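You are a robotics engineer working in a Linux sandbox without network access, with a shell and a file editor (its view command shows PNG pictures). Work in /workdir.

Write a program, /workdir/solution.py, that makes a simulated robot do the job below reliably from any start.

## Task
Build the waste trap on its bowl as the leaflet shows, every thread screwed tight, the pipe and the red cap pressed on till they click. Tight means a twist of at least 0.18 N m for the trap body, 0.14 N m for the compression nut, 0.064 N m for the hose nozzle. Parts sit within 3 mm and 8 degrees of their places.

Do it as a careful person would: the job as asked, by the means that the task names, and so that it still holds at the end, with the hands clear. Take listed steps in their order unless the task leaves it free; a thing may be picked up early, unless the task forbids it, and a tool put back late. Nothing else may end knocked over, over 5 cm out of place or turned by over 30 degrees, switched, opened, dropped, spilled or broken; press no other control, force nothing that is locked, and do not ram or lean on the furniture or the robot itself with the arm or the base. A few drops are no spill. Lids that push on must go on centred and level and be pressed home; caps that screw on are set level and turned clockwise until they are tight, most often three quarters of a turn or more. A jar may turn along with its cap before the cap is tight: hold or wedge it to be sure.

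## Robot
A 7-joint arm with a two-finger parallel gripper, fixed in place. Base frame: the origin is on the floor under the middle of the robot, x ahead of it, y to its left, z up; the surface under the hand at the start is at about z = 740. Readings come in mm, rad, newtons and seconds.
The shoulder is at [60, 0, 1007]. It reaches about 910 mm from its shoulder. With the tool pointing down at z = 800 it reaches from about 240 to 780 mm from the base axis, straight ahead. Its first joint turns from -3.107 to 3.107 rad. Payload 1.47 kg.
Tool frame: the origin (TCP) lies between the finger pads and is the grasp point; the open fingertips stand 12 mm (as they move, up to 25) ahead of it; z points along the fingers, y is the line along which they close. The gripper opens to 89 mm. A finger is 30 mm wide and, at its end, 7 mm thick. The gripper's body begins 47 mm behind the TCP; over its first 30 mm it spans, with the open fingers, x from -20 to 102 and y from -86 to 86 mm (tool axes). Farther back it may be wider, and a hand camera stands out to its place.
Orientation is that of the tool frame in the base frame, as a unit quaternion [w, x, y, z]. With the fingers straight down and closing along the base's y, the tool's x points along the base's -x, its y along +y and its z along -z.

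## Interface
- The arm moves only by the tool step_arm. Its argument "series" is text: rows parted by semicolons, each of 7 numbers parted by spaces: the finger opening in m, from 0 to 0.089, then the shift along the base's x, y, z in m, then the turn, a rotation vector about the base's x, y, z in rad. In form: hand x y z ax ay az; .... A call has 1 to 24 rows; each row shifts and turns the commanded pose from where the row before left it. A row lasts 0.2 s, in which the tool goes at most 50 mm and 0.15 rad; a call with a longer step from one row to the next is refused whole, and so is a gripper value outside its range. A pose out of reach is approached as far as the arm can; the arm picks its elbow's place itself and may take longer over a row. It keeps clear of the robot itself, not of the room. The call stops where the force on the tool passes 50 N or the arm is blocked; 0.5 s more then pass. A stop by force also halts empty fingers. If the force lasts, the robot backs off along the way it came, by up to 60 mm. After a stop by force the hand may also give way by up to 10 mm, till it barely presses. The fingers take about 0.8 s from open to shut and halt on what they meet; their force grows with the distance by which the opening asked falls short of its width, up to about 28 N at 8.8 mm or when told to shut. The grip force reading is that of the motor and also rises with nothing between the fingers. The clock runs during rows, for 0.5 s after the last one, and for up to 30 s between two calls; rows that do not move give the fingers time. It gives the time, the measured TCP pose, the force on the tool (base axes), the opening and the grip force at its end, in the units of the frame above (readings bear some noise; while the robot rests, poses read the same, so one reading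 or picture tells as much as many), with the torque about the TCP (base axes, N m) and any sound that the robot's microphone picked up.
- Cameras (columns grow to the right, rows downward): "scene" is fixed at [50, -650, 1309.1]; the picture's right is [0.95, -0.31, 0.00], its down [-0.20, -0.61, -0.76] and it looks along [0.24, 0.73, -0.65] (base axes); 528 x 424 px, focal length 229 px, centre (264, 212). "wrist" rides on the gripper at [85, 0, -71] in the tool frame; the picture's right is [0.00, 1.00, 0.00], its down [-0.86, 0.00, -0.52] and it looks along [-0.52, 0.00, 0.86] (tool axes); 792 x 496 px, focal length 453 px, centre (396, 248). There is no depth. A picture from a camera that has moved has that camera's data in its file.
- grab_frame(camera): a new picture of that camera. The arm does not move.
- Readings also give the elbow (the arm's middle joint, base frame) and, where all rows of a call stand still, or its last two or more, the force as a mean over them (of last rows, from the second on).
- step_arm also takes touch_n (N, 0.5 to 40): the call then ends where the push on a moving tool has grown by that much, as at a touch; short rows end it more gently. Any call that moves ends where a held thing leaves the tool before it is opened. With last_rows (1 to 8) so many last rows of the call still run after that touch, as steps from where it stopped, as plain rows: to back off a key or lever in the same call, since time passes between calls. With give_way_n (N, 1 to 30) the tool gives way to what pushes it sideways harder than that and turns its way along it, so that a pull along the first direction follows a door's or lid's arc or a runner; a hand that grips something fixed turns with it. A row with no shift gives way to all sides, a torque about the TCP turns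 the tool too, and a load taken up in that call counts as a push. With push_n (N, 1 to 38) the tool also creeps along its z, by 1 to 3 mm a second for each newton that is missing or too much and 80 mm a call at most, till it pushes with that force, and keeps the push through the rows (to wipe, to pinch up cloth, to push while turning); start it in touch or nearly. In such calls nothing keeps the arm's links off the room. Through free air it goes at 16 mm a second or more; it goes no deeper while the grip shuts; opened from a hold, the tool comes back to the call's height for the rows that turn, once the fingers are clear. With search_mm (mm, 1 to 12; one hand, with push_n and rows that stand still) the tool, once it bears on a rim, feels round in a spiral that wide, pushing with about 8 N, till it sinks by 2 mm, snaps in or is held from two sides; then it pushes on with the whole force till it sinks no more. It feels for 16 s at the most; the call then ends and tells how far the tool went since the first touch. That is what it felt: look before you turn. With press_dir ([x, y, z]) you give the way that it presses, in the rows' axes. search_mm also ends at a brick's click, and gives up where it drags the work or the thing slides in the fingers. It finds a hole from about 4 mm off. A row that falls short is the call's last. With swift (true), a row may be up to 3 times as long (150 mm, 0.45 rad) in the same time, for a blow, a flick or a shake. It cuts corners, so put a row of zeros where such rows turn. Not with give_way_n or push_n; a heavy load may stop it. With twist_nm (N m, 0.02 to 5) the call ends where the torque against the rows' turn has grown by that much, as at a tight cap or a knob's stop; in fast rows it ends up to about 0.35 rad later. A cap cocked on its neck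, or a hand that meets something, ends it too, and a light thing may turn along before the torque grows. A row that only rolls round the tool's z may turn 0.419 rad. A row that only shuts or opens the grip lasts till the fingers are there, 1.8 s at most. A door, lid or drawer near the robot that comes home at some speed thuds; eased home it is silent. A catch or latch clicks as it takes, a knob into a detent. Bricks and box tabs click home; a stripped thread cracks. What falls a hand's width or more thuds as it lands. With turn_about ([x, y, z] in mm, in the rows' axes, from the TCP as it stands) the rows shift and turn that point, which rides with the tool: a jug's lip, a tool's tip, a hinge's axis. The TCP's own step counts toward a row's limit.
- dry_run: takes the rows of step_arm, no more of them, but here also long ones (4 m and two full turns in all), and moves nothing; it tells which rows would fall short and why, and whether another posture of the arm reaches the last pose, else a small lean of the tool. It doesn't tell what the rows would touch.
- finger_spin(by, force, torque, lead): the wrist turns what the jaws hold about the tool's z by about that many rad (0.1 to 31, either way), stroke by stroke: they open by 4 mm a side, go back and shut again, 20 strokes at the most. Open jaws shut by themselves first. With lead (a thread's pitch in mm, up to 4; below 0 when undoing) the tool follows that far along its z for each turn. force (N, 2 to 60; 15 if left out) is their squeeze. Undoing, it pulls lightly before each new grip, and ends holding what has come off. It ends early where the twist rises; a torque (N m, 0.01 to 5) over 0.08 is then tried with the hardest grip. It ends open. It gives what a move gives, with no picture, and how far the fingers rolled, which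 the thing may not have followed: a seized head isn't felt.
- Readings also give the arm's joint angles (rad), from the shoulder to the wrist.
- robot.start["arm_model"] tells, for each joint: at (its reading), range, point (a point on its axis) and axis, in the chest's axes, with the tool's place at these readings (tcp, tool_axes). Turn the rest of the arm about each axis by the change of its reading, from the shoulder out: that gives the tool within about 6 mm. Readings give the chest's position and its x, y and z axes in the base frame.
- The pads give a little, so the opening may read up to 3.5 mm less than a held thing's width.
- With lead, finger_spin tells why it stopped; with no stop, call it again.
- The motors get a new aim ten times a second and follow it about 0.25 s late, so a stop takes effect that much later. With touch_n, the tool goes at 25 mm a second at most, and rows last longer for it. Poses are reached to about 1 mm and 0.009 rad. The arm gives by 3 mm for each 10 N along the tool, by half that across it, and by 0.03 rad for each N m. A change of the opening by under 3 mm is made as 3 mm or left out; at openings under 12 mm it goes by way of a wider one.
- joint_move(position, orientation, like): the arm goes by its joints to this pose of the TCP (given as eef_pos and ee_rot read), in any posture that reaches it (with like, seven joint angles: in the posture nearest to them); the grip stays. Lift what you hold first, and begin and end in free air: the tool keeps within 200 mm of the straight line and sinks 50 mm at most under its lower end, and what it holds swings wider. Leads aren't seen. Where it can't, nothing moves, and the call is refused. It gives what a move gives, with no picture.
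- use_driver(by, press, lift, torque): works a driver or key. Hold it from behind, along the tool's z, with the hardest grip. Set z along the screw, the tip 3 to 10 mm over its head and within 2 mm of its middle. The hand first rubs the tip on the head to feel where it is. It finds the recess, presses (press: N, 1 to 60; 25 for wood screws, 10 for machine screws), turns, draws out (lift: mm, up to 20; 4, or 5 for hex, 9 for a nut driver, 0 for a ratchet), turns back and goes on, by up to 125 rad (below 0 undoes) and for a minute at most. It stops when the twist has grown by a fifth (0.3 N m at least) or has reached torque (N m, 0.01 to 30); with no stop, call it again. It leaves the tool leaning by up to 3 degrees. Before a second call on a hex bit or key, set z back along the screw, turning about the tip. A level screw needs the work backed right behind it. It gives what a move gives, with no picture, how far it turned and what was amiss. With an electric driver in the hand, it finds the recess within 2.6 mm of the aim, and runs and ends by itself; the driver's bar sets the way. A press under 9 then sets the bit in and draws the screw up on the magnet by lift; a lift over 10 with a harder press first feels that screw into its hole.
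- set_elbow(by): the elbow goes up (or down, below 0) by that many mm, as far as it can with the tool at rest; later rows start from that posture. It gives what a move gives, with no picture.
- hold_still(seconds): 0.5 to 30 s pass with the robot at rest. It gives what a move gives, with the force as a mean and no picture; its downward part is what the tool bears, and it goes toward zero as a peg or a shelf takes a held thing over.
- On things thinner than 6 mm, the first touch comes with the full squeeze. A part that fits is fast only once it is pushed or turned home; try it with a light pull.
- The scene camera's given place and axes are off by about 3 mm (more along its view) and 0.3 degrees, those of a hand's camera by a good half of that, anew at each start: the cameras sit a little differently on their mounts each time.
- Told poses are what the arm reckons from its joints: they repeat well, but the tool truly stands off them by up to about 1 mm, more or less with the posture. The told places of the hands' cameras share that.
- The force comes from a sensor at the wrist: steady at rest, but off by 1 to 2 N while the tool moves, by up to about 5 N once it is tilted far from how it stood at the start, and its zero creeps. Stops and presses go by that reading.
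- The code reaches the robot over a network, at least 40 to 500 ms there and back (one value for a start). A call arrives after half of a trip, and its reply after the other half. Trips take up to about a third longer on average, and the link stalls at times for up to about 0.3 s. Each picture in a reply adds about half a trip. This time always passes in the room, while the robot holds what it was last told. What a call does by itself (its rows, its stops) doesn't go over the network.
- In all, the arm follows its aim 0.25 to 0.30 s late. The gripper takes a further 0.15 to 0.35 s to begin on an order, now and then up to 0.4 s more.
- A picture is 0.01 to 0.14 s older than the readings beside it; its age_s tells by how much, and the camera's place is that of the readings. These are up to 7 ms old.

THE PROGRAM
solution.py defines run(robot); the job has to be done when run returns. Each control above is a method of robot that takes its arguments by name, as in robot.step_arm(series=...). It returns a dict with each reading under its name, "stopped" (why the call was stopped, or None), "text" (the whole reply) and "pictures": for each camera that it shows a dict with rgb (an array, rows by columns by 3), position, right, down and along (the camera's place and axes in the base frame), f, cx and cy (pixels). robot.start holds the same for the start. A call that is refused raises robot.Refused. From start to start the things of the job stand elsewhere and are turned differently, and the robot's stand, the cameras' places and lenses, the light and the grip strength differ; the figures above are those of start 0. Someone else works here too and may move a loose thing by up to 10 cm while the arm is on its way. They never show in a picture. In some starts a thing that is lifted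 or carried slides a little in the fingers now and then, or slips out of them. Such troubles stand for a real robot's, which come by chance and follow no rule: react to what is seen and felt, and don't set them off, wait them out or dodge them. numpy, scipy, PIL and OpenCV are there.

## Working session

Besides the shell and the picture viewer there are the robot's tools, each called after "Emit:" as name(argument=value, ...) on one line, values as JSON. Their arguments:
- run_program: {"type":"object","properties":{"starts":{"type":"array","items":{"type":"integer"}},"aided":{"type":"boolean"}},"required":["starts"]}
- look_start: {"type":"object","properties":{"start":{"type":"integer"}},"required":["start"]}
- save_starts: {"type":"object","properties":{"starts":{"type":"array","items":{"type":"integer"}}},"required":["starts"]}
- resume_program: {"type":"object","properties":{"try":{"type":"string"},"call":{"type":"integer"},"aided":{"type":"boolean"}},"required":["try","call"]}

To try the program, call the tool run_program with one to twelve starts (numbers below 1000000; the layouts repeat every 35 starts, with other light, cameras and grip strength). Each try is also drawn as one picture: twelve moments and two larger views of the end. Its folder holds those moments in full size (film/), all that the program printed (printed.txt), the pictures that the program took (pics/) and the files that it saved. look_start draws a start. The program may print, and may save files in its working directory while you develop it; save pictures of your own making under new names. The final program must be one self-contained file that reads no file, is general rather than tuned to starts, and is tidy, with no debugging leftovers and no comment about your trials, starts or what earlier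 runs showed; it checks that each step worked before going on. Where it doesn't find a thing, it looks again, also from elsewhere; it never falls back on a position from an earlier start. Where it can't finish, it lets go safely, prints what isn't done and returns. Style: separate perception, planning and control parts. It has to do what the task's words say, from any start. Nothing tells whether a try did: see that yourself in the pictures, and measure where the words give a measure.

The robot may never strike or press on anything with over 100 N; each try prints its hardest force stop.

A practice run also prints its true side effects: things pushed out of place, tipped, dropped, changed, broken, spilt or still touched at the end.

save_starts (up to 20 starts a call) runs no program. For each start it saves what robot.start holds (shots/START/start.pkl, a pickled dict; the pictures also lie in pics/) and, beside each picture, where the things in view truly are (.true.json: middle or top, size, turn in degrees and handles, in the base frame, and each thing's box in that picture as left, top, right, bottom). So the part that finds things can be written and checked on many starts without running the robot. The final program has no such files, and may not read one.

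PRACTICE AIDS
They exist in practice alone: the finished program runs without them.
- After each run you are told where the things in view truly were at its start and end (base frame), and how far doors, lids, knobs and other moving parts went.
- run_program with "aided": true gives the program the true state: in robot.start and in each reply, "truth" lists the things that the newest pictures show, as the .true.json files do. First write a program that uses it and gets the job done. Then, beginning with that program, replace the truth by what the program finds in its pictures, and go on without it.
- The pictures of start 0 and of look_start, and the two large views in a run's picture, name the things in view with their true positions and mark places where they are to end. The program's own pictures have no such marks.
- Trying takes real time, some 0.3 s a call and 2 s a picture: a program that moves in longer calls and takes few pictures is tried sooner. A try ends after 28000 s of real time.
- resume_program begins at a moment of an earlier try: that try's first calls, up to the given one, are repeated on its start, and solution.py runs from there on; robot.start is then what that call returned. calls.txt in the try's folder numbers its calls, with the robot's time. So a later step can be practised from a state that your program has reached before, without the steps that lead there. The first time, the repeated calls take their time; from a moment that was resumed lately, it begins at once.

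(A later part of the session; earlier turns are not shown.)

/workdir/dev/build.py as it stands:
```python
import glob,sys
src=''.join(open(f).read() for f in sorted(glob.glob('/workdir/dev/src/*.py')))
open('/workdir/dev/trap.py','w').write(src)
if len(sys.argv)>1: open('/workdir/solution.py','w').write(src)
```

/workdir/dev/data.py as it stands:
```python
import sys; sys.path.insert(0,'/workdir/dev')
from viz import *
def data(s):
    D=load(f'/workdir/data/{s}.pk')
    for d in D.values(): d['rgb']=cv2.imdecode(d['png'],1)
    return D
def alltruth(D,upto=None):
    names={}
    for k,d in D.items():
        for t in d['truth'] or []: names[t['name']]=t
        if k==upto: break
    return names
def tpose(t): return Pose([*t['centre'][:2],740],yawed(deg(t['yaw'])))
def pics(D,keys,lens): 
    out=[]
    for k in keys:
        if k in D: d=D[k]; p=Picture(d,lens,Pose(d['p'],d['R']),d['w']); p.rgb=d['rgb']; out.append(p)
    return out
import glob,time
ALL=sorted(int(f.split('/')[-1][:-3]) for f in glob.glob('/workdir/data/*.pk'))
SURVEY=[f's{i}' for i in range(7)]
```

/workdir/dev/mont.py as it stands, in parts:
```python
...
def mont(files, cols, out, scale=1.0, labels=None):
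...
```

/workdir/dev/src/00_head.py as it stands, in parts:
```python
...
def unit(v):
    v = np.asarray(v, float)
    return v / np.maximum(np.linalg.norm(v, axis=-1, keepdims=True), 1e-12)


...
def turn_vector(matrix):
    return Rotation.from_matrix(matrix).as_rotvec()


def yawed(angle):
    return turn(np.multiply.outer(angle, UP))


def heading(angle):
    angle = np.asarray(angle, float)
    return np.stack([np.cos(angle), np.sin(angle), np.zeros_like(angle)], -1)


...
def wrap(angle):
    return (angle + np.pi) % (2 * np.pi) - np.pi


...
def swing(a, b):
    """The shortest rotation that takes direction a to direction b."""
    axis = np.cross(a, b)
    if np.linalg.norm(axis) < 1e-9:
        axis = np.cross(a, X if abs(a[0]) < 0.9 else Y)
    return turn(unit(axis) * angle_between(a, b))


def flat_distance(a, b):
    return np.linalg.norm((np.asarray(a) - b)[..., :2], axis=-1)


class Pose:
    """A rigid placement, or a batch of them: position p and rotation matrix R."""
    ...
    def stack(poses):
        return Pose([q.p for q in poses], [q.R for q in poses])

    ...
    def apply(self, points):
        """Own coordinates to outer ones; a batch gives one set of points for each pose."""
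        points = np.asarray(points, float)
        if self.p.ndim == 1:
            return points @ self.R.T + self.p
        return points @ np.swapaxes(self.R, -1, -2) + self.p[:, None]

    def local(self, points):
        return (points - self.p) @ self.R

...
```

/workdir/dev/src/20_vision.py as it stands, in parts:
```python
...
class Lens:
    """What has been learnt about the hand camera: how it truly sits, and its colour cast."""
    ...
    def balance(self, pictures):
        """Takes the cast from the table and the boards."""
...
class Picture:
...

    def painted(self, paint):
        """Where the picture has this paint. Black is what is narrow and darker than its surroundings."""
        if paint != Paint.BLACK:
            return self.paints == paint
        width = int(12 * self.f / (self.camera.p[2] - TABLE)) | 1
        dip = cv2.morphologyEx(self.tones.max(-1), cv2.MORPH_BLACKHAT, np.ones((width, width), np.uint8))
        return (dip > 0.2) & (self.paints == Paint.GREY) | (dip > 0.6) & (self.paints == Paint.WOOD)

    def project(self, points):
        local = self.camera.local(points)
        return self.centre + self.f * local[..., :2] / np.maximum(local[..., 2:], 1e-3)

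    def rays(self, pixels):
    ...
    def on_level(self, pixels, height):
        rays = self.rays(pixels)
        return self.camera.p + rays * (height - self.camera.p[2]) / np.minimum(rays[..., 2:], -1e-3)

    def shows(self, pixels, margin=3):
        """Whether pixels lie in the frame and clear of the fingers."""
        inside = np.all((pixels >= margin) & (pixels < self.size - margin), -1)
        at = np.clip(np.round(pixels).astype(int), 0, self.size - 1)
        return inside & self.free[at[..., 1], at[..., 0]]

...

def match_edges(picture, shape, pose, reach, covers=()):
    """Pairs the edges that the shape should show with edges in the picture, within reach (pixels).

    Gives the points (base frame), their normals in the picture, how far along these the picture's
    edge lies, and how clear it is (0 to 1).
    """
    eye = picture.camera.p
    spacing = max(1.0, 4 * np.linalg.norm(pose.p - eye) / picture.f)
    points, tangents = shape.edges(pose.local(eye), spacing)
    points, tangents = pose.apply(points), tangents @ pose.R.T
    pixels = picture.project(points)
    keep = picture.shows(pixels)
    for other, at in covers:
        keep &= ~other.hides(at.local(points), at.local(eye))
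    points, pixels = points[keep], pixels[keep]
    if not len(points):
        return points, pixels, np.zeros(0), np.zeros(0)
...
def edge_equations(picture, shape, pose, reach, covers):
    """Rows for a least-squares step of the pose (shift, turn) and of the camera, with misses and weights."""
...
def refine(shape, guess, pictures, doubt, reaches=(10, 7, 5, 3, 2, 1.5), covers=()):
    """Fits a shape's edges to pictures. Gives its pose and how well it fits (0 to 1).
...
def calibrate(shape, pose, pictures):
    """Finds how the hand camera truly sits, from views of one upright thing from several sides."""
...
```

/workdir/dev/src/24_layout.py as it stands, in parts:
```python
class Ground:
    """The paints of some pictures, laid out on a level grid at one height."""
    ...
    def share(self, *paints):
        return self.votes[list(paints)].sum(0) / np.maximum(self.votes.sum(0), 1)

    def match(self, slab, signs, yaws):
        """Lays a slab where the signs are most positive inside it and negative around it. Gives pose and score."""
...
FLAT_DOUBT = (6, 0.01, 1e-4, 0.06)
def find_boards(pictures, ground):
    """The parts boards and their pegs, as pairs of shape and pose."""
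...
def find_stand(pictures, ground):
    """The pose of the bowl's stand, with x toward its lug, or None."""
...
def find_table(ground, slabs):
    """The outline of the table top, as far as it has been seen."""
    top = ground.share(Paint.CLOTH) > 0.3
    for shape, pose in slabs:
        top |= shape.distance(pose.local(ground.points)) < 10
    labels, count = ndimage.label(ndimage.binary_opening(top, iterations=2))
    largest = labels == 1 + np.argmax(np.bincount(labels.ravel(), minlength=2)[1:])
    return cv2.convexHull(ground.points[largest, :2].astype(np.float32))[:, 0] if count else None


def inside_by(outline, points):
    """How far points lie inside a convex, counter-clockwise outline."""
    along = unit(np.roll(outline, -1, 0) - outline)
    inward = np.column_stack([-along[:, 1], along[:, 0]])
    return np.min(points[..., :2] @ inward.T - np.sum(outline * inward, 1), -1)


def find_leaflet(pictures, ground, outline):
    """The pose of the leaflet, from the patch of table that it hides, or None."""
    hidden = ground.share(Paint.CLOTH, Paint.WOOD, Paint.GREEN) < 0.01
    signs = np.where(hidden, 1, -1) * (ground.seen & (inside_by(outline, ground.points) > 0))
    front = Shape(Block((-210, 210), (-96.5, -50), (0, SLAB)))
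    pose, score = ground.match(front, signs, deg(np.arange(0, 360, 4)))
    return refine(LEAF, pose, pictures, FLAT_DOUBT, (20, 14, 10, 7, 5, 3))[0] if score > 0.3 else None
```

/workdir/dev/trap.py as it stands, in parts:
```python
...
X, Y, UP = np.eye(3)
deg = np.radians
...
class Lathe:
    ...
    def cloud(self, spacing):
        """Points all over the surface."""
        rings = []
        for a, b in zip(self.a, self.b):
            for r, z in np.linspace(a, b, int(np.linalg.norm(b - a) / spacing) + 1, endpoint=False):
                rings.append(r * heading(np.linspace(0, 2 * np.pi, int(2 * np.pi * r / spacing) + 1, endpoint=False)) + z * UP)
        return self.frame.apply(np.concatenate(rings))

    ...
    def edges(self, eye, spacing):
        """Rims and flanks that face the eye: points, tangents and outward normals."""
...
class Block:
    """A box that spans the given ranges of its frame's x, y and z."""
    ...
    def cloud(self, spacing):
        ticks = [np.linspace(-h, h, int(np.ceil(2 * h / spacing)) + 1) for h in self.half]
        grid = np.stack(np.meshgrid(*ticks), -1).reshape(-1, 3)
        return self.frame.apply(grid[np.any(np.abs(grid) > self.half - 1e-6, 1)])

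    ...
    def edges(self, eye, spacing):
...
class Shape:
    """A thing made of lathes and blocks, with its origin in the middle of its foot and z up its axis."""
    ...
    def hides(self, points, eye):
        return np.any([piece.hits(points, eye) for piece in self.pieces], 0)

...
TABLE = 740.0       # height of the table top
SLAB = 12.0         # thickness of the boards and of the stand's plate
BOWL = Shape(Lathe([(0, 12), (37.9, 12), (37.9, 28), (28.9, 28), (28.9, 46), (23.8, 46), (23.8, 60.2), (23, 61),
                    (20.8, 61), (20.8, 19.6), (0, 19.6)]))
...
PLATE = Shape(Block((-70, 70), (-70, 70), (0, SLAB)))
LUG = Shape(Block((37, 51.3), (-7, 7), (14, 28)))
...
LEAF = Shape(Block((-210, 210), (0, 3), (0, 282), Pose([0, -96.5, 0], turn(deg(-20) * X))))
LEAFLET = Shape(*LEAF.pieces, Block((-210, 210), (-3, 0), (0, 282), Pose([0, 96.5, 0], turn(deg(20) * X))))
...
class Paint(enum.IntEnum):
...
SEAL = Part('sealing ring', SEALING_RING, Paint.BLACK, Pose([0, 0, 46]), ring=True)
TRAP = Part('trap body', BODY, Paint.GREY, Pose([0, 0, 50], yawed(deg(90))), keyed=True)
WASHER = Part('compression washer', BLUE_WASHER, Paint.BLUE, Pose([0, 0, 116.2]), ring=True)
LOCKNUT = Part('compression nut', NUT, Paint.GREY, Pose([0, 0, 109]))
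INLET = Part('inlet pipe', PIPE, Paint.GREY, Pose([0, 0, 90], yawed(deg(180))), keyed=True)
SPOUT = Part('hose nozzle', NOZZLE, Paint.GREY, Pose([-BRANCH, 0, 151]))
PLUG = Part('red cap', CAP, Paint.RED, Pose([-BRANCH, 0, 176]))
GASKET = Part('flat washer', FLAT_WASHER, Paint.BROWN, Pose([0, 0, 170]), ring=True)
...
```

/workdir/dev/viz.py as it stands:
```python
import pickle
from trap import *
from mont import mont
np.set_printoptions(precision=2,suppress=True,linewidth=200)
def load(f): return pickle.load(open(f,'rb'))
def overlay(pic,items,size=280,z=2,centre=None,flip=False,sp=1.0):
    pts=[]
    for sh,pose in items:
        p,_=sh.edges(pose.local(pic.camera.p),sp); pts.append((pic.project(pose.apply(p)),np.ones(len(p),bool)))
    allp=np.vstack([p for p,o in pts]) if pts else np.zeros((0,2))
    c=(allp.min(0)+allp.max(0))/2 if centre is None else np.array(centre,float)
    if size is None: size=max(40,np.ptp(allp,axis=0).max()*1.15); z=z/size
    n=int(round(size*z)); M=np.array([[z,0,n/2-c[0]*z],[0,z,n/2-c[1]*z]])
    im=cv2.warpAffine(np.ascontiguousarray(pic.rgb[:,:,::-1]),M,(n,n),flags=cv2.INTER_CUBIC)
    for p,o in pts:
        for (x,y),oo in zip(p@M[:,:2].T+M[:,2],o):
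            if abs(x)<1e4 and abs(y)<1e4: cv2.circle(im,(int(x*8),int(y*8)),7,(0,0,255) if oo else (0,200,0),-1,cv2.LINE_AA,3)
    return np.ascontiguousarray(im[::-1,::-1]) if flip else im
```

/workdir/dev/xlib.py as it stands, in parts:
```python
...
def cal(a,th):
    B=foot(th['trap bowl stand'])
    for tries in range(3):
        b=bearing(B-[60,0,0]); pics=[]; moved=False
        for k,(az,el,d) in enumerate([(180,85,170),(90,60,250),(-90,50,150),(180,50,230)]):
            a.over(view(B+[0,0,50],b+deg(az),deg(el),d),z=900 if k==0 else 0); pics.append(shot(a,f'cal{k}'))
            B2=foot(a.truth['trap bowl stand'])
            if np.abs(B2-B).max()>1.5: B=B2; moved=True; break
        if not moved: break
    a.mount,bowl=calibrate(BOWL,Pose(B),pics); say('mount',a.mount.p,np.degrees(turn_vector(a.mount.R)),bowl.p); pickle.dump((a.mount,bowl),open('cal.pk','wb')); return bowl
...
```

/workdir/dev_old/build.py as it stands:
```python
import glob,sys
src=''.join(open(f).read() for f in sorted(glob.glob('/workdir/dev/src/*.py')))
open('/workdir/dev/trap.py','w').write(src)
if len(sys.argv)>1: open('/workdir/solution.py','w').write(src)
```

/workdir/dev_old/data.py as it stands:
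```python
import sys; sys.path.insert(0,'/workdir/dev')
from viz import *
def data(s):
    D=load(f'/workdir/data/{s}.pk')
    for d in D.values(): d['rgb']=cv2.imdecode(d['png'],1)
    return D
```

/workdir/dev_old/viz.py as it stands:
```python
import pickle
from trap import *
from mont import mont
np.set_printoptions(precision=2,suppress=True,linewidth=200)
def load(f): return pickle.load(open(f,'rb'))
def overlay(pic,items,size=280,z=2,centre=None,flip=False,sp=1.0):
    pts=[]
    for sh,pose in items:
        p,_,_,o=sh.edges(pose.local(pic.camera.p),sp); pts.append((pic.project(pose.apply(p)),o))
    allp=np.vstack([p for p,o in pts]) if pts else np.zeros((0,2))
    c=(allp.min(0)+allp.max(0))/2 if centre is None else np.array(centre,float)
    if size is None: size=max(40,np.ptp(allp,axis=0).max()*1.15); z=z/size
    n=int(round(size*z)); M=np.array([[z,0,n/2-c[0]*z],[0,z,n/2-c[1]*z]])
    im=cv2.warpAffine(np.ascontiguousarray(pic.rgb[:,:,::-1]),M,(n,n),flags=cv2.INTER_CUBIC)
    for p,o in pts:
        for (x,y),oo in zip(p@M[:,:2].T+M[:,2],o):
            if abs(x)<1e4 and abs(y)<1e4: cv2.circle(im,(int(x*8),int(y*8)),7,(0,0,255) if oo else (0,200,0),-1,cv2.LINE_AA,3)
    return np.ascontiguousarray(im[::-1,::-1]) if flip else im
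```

View /workdir/out/a.png

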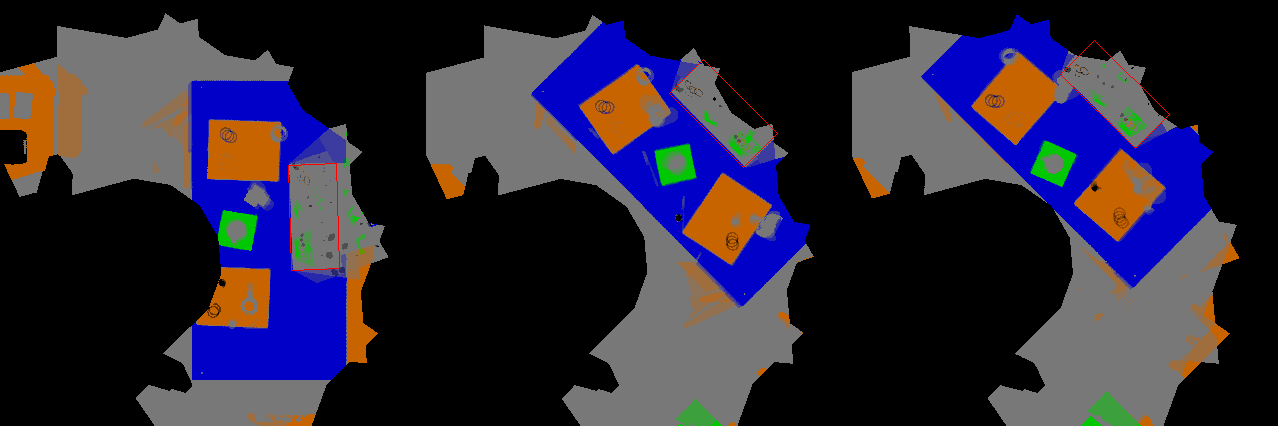

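```bash
cd /workdir; python3 - <<'E'
p='/workdir/dev/src/24_layout.py'
s=open(p).read()
i=s.index("    hidden = ground.share(Paint.CLOTH, Paint.WOOD, Paint.GREEN)")
s=s[:i]+'''    hidden = ground.share(Paint.CLOTH, Paint.WOOD) < 0.01
    signs = np.where(hidden, 1, -1) * (ground.seen & (inside_by(outline, ground.points) > 0))
    pose, score = ground.match(Shape(Block((-210, 210), (-96.5, 96.5), (0, SLAB))), signs, deg(np.arange(0, 180, 4)))
    if score < 0.3:
        return None
    if pose.local(np.zeros(3))[1] > 0:
        pose = pose @ Pose(R=yawed(np.pi))
    return refine(LEAF, pose, pictures, FLAT_DOUBT, (20, 14, 10, 7, 5, 3))[0]
'''
s=s.replace('''    return cv2.convexHull(ground.points[largest, :2].astype(np.float32))[:, 0] if count else None''','''    if not count:
        return None
    return cv2.convexHull(cv2.boxPoints(cv2.minAreaRect(ground.points[largest, :2].astype(np.float32))))[:, 0]''')
s=s.replace('"""The outline of the table top, as far as it has been seen."""','"""The corners of the table top, as far as it has been seen."""')
open(p,'w').write(s)
E
cat > dev/src/26_parts.py <<'E'


class Evidence:
    """Where a picture speaks for (+1) or against (-1) a part being there, and where it can't tell (0)."""

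    def __init__(self, picture, part, covers, outline=None):
        self.picture, self.part = picture, part
        pixels = np.stack(np.meshgrid(*(np.arange(1.5, n, 4) for n in picture.size)), -1)
        eye, ends = picture.camera.p, picture.on_level(pixels, TABLE).reshape(-1, 3)
        blind = np.zeros(len(ends), bool) if outline is None else inside_by(outline, ends) < 4
        for shape, pose in covers:
            near = np.linalg.norm(np.cross(pose.apply(shape.middle) - eye, unit(ends - eye)), axis=1) < shape.radius + 2
            blind[near] |= shape.hides(pose.local(ends[near]), pose.local(eye))
        blind = cv2.dilate(blind.reshape(pixels.shape[:2]).astype(np.uint8), np.ones((3, 3), np.uint8))
        known = picture.free & (cv2.resize(blind, tuple(picture.size), interpolation=cv2.INTER_NEAREST) == 0)
        self.signs = (np.where(picture.painted(part.paint), 1, -1) * known).astype(np.float32)

    def scale(self, point):
        """Pixels to the mm at a point."""
        return self.picture.f / max(self.picture.camera.local(point)[2], 30)

    def patch(self, pixel, cell, cells):
        """The signs round a pixel, averaged on a square grid of so many cells."""
        side = int(round(cell * cells))
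        move = np.array([[1, 0, (side - 1) / 2 - pixel[0]], [0, 1, (side - 1) / 2 - pixel[1]]])
        return cv2.resize(cv2.warpAffine(self.signs, move, (side, side)), (cells, cells), interpolation=cv2.INTER_AREA)

    def stencils(self, poses, pixel, fineness):
        """For each pose, weights on a grid round a pixel: positive on the part, negative next to it."""
        shape = self.part.shape
        spacing, cells = shape.radius / fineness, int(2.7 * fineness) + 6
        cell = spacing * self.scale(poses.apply([shape.middle])[:, 0].mean(0))
        pixels = self.picture.project(poses.apply(shape.cloud(0.8 * spacing)))
        at = np.clip(((pixels - pixel) / cell + cells / 2).astype(int), 0, cells - 1)
        masks = np.zeros((len(poses), cells, cells), np.uint8)
        masks[np.arange(len(poses))[:, None], at[..., 1], at[..., 0]] = 1
        rim = np.ones((2 * (fineness // 7) + 1,) * 2, np.uint8)
        around = np.array([cv2.dilate(mask, rim) for mask in masks]) - masks
        inner, outer = (m / np.maximum(m.sum((1, 2), keepdims=True), 1) for m in (masks, around))
        return ((inner - outer) / 2).astype(np.float32), cell

    def agreement(self, pose):
        """How well the part's outline at this pose agrees (-1 to 1), and the share of it that could be judged."""
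        pixel = self.picture.project(pose.apply(self.part.shape.middle))
        if np.any(np.abs(pixel - self.picture.centre) > self.picture.size):
            return 0.0, 0.0
        (stencil,), cell = self.stencils(Pose.stack([pose]), pixel, 40)
        patch = self.patch(pixel, cell, len(stencil))
        judged = np.sum(np.abs(stencil * patch))
        return np.sum(stencil * patch) / max(judged, 1e-6), judged

    def blobs(self):
        """Patches of the part's paint that are large enough: their middles and their reach, in pixels."""
        shape, mask = self.part.shape, (self.signs > 0).astype(np.uint8)
        scale = self.picture.f / (self.picture.camera.p[2] - TABLE)
        width = np.ones((int(3.5 * scale) + 1,) * 2, np.uint8)
        mask = cv2.morphologyEx(mask, cv2.MORPH_CLOSE if self.part.ring else cv2.MORPH_OPEN, width)
        boxes = cv2.connectedComponentsWithStats(mask)[2][1:]
        least = (shape.radius * scale) ** 2 * (0.25 if self.part.ring else 0.5)
        return [(np.array([x + w / 2, y + h / 2]) - 0.5, max(w, h) / 2) for x, y, w, h, area in boxes if area > least]

    def guesses(self, pixel, reach):
        """Poses on the table whose outline fits best at a blob, the best first."""
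        shape, turns = self.part.shape, rest_turns(self.part)
        points = shape.cloud(6) - shape.middle
        lift = -np.min(turns[:, 2] @ points.T, 1)
        found = []
        for floor in (TABLE, TABLE + SLAB, TABLE + 26) if self.part.ring else (TABLE + SLAB / 2,):
            for first in range(0, len(turns), 200):
                R, heights = turns[first:first + 200], floor + lift[first:first + 200, None]
                poses = Pose(self.picture.on_level(pixel, heights) - R @ shape.middle, R)
                stencils, cell = self.stencils(poses, pixel, 14)
                slack = int(np.clip(reach / cell - 6, 6, 60))
                patch = self.patch(pixel, cell, stencils.shape[1] + 2 * slack)
                for k, stencil in enumerate(stencils):
                    _, score, _, at = cv2.minMaxLoc(cv2.matchTemplate(patch, stencil, cv2.TM_CCORR))
                    found.append((score, R[k], heights[k], pixel + (np.array(at) - slack) * cell))
        found.sort(key=lambda item: -item[0])
        kept = []
        for score, R, height, middle in found[:400]:
            columns = [0, 2] if self.part.keyed else [2]
            if score > 0.25 and all(np.abs(R - other.R)[:, columns].max() > 0.4 for other in kept):
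                kept.append(Pose(self.picture.on_level(middle, height) - R @ shape.middle, R))
        return kept[:12]


@functools.lru_cache(maxsize=None)
def rest_turns(part):
    """Rotations that cover all the ways in which a part may lie."""
    axes = []
    for tilt in deg(np.arange(0, 46 if part.ring else 181, 15)):
        count = max(1, int(round(2 * np.pi * np.sin(tilt) / deg(15))))
        axes.extend(np.sin(tilt) * heading(2 * np.pi * np.arange(count) / count) + np.cos(tilt) * UP)
    rolls = yawed(deg(np.arange(0, 360, 18 if part.keyed else 360)))
    return np.concatenate([swing(UP, axis) @ rolls for axis in axes])


@dataclass
class Sighting:
    pose: Pose
    outline: float      # agreement of the outline with the paint
    sharpness: float    # share of the edges that were found
    merit: float        # for choosing among sightings of one part

    @property
    def good(self):
        return self.outline > 0.5 and self.sharpness > 0.25


LOOSE_DOUBT = (8, 6, 0.15, 0.15)


def appraise(part, guess, evidences, covers, doubt=LOOSE_DOUBT, reaches=(10, 7, 5, 3, 2, 1.5)):
    """Fits a part from a guess, and tells how well the pictures bear the result out."""
    pictures = [evidence.picture for evidence in evidences]
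    pose, sharpness = refine(part.shape, guess, pictures, doubt, reaches, covers)
    agreement, judged = np.array([evidence.agreement(pose) for evidence in evidences]).T
    outline = np.sum(agreement * judged) / max(judged.sum(), 0.4)
    weights = np.concatenate([edge_equations(picture, part.shape, pose, 1.5, covers)[2] for picture in pictures])
    rims = sum(2 * np.pi * part.shape.radius / edge_spacing(picture, pose) for picture in pictures)
    return Sighting(pose, outline, sharpness, outline + 0.3 * np.sum(weights - 0.15) / rims)


def search(part, pictures, covers, outline):
    """Looks for a loose part all over some pictures. Gives the best sighting, or None."""
    evidences = [Evidence(picture, part, covers, outline) for picture in pictures]
    blobs = [(evidence, *blob) for evidence in evidences for blob in evidence.blobs()]

    def cut(evidence, pixel, reach):
        """How badly the frame, the fingers and other things cut into the view of a blob."""
        seen = np.abs(evidence.patch(pixel, max(reach, 8) / 3, 8)).mean()
        return 1 - seen + 0.1 * np.linalg.norm(pixel - evidence.picture.centre) / evidence.picture.f

    done, sightings = [], []
    for evidence, pixel, reach in sorted(blobs, key=lambda blob: cut(*blob)):
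        place = evidence.picture.on_level(pixel, TABLE + 25)
        if any(flat_distance(place, other) < part.shape.radius + 10 for other in done):
            continue
        done.append(place)
        views = sorted((e for e in evidences if e.picture.shows(e.picture.project(place))),
                       key=lambda e: cut(e, e.picture.project(place), reach))[:3] or [evidence]
        near = [(shape, pose) for shape, pose in covers if flat_distance(pose.p, place) < shape.radius + 120]
        sightings += [appraise(part, guess, views, near) for guess in evidence.guesses(pixel, reach)]
    resting = [s for s in sightings if s.good and -6 < s.pose.apply(part.shape.cloud(6))[:, 2].min() - TABLE < 34]
    return max(resting, key=lambda sighting: sighting.merit, default=None)
E
python3 - <<'E'
p='/workdir/dev/src/20_vision.py'
s=open(p).read()
s=s.replace('''def match_edges(''','''def edge_spacing(picture, pose):
    return max(1.0, 4 * np.linalg.norm(pose.p - picture.camera.p) / picture.f)


def match_edges(''').replace('''    spacing = max(1.0, 4 * np.linalg.norm(pose.p - eye) / picture.f)
    points, tangents = shape.edges(pose.local(eye), spacing)''','''    points, tangents = shape.edges(pose.local(eye), edge_spacing(picture, pose))''')
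open(p,'w').write(s)
E
python3 dev/build.py; cat >> dev/data.py <<'E'
TN={'red cap':'blanking cap'}
def terr(part,pose,T):
    t=T.get(TN.get(part.name,part.name))
    if pose is None: return 'NONE'
    if t is None: return 'notruth'
    c=pose.apply(part.shape.middle); tl=np.degrees(pose.tilt)
    return f"{np.linalg.norm(c-t['centre']):.1f}/{tl-t['tilt']:.0f}"
def layout(D):
    lens=Lens(); P=pics(D,SURVEY,lens); lens.balance(P)
    G=Ground(P,TABLE+SLAB,[360,200],850); B=find_boards(P,G); S=find_stand(P,G)
    G0=Ground(P,TABLE,[360,200],850); out=find_table(G0,B+[(PLATE,S)]); L=find_leaflet(P,G0,out)
    return lens,P,B,S,out,L
E
cat > /tmp/t.py <<'E'
import sys; sys.path.insert(0,'/workdir/dev')
from data import *
for s in [int(a) for a in sys.argv[1:]] or ALL:
    D=data(s); T=alltruth(D,'s6'); lens,P,B,S,out,L=layout(D); t=tpose(alltruth(D)['trap leaflet'])
    o=f"{s:2d} L {flat_distance(L.p,t.p):.0f}/{np.degrees(wrap(L.yaw-t.yaw)):.0f}"; covers=[(LEAFLET,L),(BOWL,S),(LUG,S)]; t0=time.process_time()
    for part in (INLET,TRAP,LOCKNUT,SPOUT,PLUG,WASHER,GASKET,SEAL):
        r=search(part,P,covers,out)
        o+=f" |{part.name[-4:]} "+(terr(part,r.pose,T)+f" {r.outline:.2f} {r.sharpness:.2f}"[:].replace('0.','.') if r else 'NONE')
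        if r: covers.append((part.shape,r.pose))
    print(o,round(time.process_time()-t0),flush=True)
E
(python3 /tmp/t.py 0 1 2 3 5 6 > /tmp/a.txt 2>&1 & python3 /tmp/t.py 16 18 19 23 27 28 > /tmp/b.txt 2>&1; wait); cat /tmp/a.txt /tmp/b.txt
```

```text
 0 L 4/-0 |pipe 1.0/-0 .93 .61 |body 0.8/-3 .95 .46 | nut 2.0/1 .89 .54 |zzle 5.6/10 .71 .40 | cap 4.6/175 .95 .49 |sher NONE |sher 2.3/12 .81 .53 |ring 2.7/4 .71 .59 21
 1 L 6/0 |pipe 4.7/5 .91 .32 |body 5.9/12 .86 .31 | nut 5.9/1 .87 .49 |zzle 6.0/3 .82 .42 | cap 5.0/26 .89 .62 |sher NONE |sher 3.8/8 .72 .54 |ring 5.3/1 .70 .64 14
 2 L 3/0 |pipe 1.2/-2 .96 .48 |body 0.9/2 .94 .47 | nut 1.1/1 .87 .51 |zzle 8.7/163 .83 .44 | cap 6.5/-66 .74 .44 |sher NONE |sher NONE |ring 1.1/1 .73 .59 15
 3 L 5/-0 |pipe 2.4/1 .97 .62 |body 2.1/1 .94 .62 | nut 2.7/1 .90 .54 |zzle 3.5/-3 .90 .56 | cap 2.8/176 .91 .44 |sher 2.7/9 .57 .50 |sher 1.7/14 .67 .53 |ring 2.9/1 .86 .64 14
 5 L 7/-0 |pipe 4.1/1 .92 .44 |body 3.5/2 .93 .55 | nut 4.5/1 .88 .58 |zzle 4.2/4 .81 .46 | cap 3.9/-1 .88 .63 |sher NONE |sher 2.7/16 .50 .49 |ring 2.3/2 .77 .63 20
 6 L 9/0 |pipe 5.8/1 .95 .50 |body 5.2/2 .97 .60 | nut 4.5/1 .91 .57 |zzle 5.5/2 .91 .54 | cap 4.1/9 .91 .64 |sher NONE |sher 4.4/1 .85 .70 |ring 4.2/1 .81 .65 20
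16 L 3/0 |pipe 1.3/-1 .91 .41 |body 2.8/1 .94 .57 | nut 2.7/-0 .90 .53 |zzle 1.3/2 .88 .54 | cap 1.9/179 .91 .43 |sher NONE |sher 3.1/4 .85 .68 |ring 2.1/1 .83 .64 18
18 L 1/0 |pipe 0.9/1 .92 .51 |body 1.9/1 .94 .56 | nut 6.1/2 .81 .46 |zzle 1.3/-2 .93 .57 | cap 1.1/176 .83 .48 |sher 7.0/11 .50 .43 |sher 4.6/15 .85 .66 |ring 11.0/0 .87 .67 21
19 L 7/-1 |pipe 4.5/0 .98 .50 |body 5.0/8 .83 .37 | nut 4.2/-1 .82 .45 |zzle 5.6/-4 .85 .50 | cap 4.4/167 .88 .43 |sher NONE |sher 3.0/1 .83 .61 |ring 3.3/0 .76 .63 17
23 L 2/-0 |pipe 2.8/-2 .95 .45 |body 3.9/6 .90 .34 | nut 4.9/16 .61 .31 |zzle 1.4/9 .78 .40 | cap 5.2/-12 .77 .47 |sher NONE |sher 3.7/12 .70 .54 |ring 1.5/3 .65 .50 14
27 L 2/-0 |pipe 0.9/-4 .91 .43 |body 2.1/4 .93 .39 | nut 1.9/2 .83 .46 |zzle 3.7/3 .82 .42 | cap 8.1/-1 .93 .67 |sher NONE |sher 9.5/19 .52 .49 |ring 0.5/7 .63 .53 17
28 L 5/-0 |pipe 2.0/-3 .93 .52 |body 16.3/-5 .79 .27 | nut 2.5/1 .84 .52 |zzle 2.6/3 .88 .49 | cap 3.8/-14 .88 .59 |sher NONE |sher 6.3/19 .61 .56 |ring 1.4/1 .67 .50 13
```

```bash
cd /workdir; python3 - <<'E'
p='/workdir/dev/src/20_vision.py'
s=open(p).read()
i=s.index('    def painted'); j=s.index('    def project')
s=s[:i]+'''    def painted(self, paint):
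        """Where the picture has this paint. Thin rings blur, so they are also told by contrast."""
        if paint not in (Paint.BLACK, Paint.BLUE):
            return self.paints == paint
        width = np.ones((int(12 * self.f / (self.camera.p[2] - TABLE)) | 1,) * 2, np.uint8)
        if paint == Paint.BLUE:
            blue = ((self.hues - self.lens.cast) @ [-1, 1]).astype(np.float32)
            return (self.paints == paint) | (blue > 0.15) & (cv2.morphologyEx(blue, cv2.MORPH_TOPHAT, width) > 0.25)
        dip = cv2.morphologyEx(self.tones.max(-1), cv2.MORPH_BLACKHAT, width)
        return (dip > 0.2) & (self.paints == Paint.GREY) | (dip > 0.6) & (self.paints == Paint.WOOD)

'''+s[j:]
open(p,'w').write(s)
E
python3 dev/build.py; cat > /tmp/t.py <<'E'
import sys; sys.path.insert(0,'/workdir/dev')
from data import *
for s in [int(a) for a in sys.argv[1:]] or ALL:
    D=data(s); lens,P,B,S,out,L=layout(D)
    C=pics(D,['b0','b1','b2','b3'],lens); lens.mount,_=calibrate(BOWL,tpose(alltruth(D)['trap bowl stand']),C); P=pics(D,SURVEY,lens)
    o=f"{s:2d}"; covers=[(LEAFLET,L),(BOWL,S),(LUG,S)]; t0=time.process_time()
    r=search(WASHER,P,covers,out); o+=' sv '+terr(WASHER,r and r.pose,alltruth(D,'s6'))
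    for part in (INLET,TRAP,LOCKNUT,SPOUT,PLUG,WASHER,GASKET,SEAL):
        n=TN.get(part.name,part.name)
        if n not in D: continue
        T=alltruth(D,n); c=np.array(T[n]['centre'])
        far=min((p for p in P if p.shows(p.project(c),30)),key=lambda p:abs(flat_distance(p.camera.p,c)-230),default=P[3])
        r=search(part,pics(D,[n],lens)+[far],covers,out)
        o+=f" |{part.name[-4:]} "+(terr(part,r.pose,T)+f" {r.outline:.2f} {r.sharpness:.2f}"[:].replace('0.','.') if r else 'NONE')
        if r: covers.append((part.shape,r.pose))
    print(o,round(time.process_time()-t0),flush=True)
E
(python3 /tmp/t.py 0 1 2 3 5 6 > /tmp/a.txt 2>&1 & python3 /tmp/t.py 16 18 19 23 27 28 > /tmp/b.txt 2>&1; wait); cat /tmp/a.txt /tmp/b.txt
```

```text
 0 sv 2.3/3 |pipe 7.1/9 .79 .32 |body 2.5/5 .94 .37 | nut 2.1/0 .91 .45 |sher 2.3/4 .90 .50 |ring 3.6/1 .81 .58 11
 1 sv 3.2/3 |pipe 3.2/-4 .93 .47 |body 2.7/1 .92 .43 | nut 2.1/2 .89 .43 |zzle 5.2/3 .88 .40 | cap 3.2/22 .90 .55 |sher 2.4/2 .88 .45 |sher 2.5/3 .86 .65 |ring 5.0/2 .80 .62 12
 2 sv 2.2/0 |pipe 3.8/-2 .95 .44 |body 2.1/0 .95 .53 | nut 0.6/1 .94 .50 |zzle 6.8/29 .78 .37 | cap 7.8/-17 .82 .55 |sher 2.4/4 .88 .51 |sher 2.5/8 .89 .63 |ring 1.8/2 .81 .60 11
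 3 sv 1.5/3 |pipe 2.0/1 .98 .61 |body 1.0/0 .93 .65 | nut 1.2/1 .96 .55 |zzle 2.2/0 .92 .59 | cap 2.7/175 .89 .47 |sher 1.4/2 .93 .54 |sher 5.7/11 .84 .63 |ring 2.2/1 .92 .62 13
 5 sv 1.3/5 |pipe 3.6/3 .93 .50 |body 3.3/3 .90 .42 | nut 1.8/0 .92 .54 |zzle 3.1/6 .90 .44 | cap 7.4/-16 .87 .54 |sher 3.1/4 .90 .53 |sher 1.5/8 .87 .66 |ring 0.6/1 .84 .62 12
 6 sv 1.6/8 |pipe 3.8/0 .97 .58 |body 3.4/1 .94 .50 | nut 2.2/0 .89 .48 |zzle 5.7/3 .87 .54 | cap 3.2/13 .87 .62 |sher 2.2/5 .77 .50 |sher 4.2/3 .85 .70 |ring 12.6/8 .74 .49 13
16 sv 1.3/7 |pipe 9.2/10 .78 .33 |body 4.0/1 .89 .41 | nut 0.4/-1 .95 .55 |zzle 1.6/1 .90 .56 | cap 1.8/3 .92 .77 |sher 0.8/4 .93 .56 |sher 2.1/33 .80 .62 |ring 2.3/0 .89 .61 12
18 sv 2.4/2 |pipe 5.5/5 .94 .42 |body 2.6/1 .93 .43 |zzle 1.6/3 .95 .45 | cap 1.8/121 .83 .38 |sher 1.9/4 .87 .45 |sher 1.9/8 .84 .54 |ring 2.8/3 .92 .62 10
19 sv 2.1/6 |pipe 3.4/1 .98 .43 |body 1.4/2 .92 .45 | nut 4.6/-1 .86 .43 |zzle 4.5/-1 .95 .51 | cap 3.8/16 .94 .73 |sher 4.2/7 .89 .46 |sher 2.9/3 .86 .62 |ring 5.5/4 .79 .54 10
23 sv 3.9/1 |pipe 3.0/2 .95 .38 |body 2.6/1 .95 .44 | nut 3.1/1 .92 .47 |zzle 3.7/3 .83 .48 | cap 3.3/-0 .77 .60 |sher 3.2/3 .95 .56 |sher 1.6/3 .92 .74 |ring 2.2/1 .82 .61 11
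27 sv 2.0/3 |pipe 1.7/-3 .95 .52 |body 2.1/-0 .96 .43 | nut 2.0/-0 .88 .42 |zzle 4.6/9 .82 .38 | cap 8.4/-17 .90 .53 |sher 2.5/3 .91 .48 |sher 1.8/7 .82 .60 |ring 8.6/30 .63 .46 11
28 sv 1.6/4 |pipe 2.0/-0 .95 .58 |body 6.5/-4 .97 .47 | nut 1.9/1 .91 .51 |zzle 2.9/1 .91 .55 | cap 8.2/-19 .83 .55 |sher 2.3/2 .90 .53 |sher 2.1/8 .88 .63 |ring 2.2/1 .83 .62 11
```

```bash
cd /workdir; cat >> dev/data.py <<'E'
import os
def prepared(s):
    D=data(s); f=f'/workdir/data/{s}.lay'
    if not os.path.exists(f):
        lens,P,B,S,out,L=layout(D); C=pics(D,['b0','b1','b2','b3'],lens); lens.mount,_=calibrate(BOWL,tpose(alltruth(D)['trap bowl stand']),C); pickle.dump((lens,S,out,L),open(f,'wb'))
    lens,S,out,L=load(f); return D,lens,[(LEAFLET,L),(BOWL,S),(LUG,S)],out
def two(D,lens,part):
    n=TN.get(part.name,part.name); T=alltruth(D,n); c=np.array(T[n]['centre']); P=pics(D,SURVEY,lens)
    far=min((p for p in P if p.shows(p.project(c),30)),key=lambda p:abs(flat_distance(p.camera.p,c)-230),default=P[3])
    return pics(D,[n],lens)+[far],T
E
cat > /tmp/t.py <<'E'
import sys; sys.path.insert(0,'/workdir/dev')
from data import *
ims=[]
for s,part in ((16,INLET),(5,PLUG),(27,PLUG),(6,SEAL),(2,SPOUT),(3,PLUG),(16,GASKET),(28,TRAP)):
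    D,lens,covers,out=prepared(s); V,T=two(D,lens,part); r=search(part,V,covers,out); n=TN.get(part.name,part.name)
    print(s,part.name,r.pose.apply(part.shape.middle)-T[n]['centre'],lens.mount.p,np.degrees(turn_vector(lens.mount.R)),D[n]['age_s'])
    ims+=[overlay(p,[(part.shape,r.pose)],None,300,sp=2) for p in V]
mont(ims,4,'out/a.png',1.0)
E
python3 /tmp/t.py && echo ok
```

```text
16 inlet pipe [ 7.37  0.04 -5.5 ] [ 0.66 -0.13  1.99] [-0.03 -0.    0.04] 0.093
5 red cap [-1.22 -0.52  7.23] [-1.45  1.27  2.5 ] [-0.02 -0.03 -0.06] 0.049
27 red cap [ 0.93 -0.85  8.28] [ 1.39 -1.5  -0.27] [-0.12  0.05  0.  ] 0.03
6 sealing ring [ 1.01  2.59 -2.87] [ 0.44 -0.27  0.86] [-0.33  0.31  0.07] 0.1
2 hose nozzle [-5.06 -3.69  2.67] [-1.08  0.9   0.1 ] [-0.01  0.21 -0.05] 0.027
3 red cap [ 1.95 -0.43 -1.79] [ 0.11 -1.25 -0.46] [-0.12 -0.17 -0.02] 0.096
16 flat washer [ 0.17  1.25 -1.67] [ 0.66 -0.13  1.99] [-0.03 -0.    0.04] 0.111
28 trap body [ 0.59 -2.02  6.14] [0.83 1.14 0.86] [0.16 0.21 0.02] 0.038
ok
```

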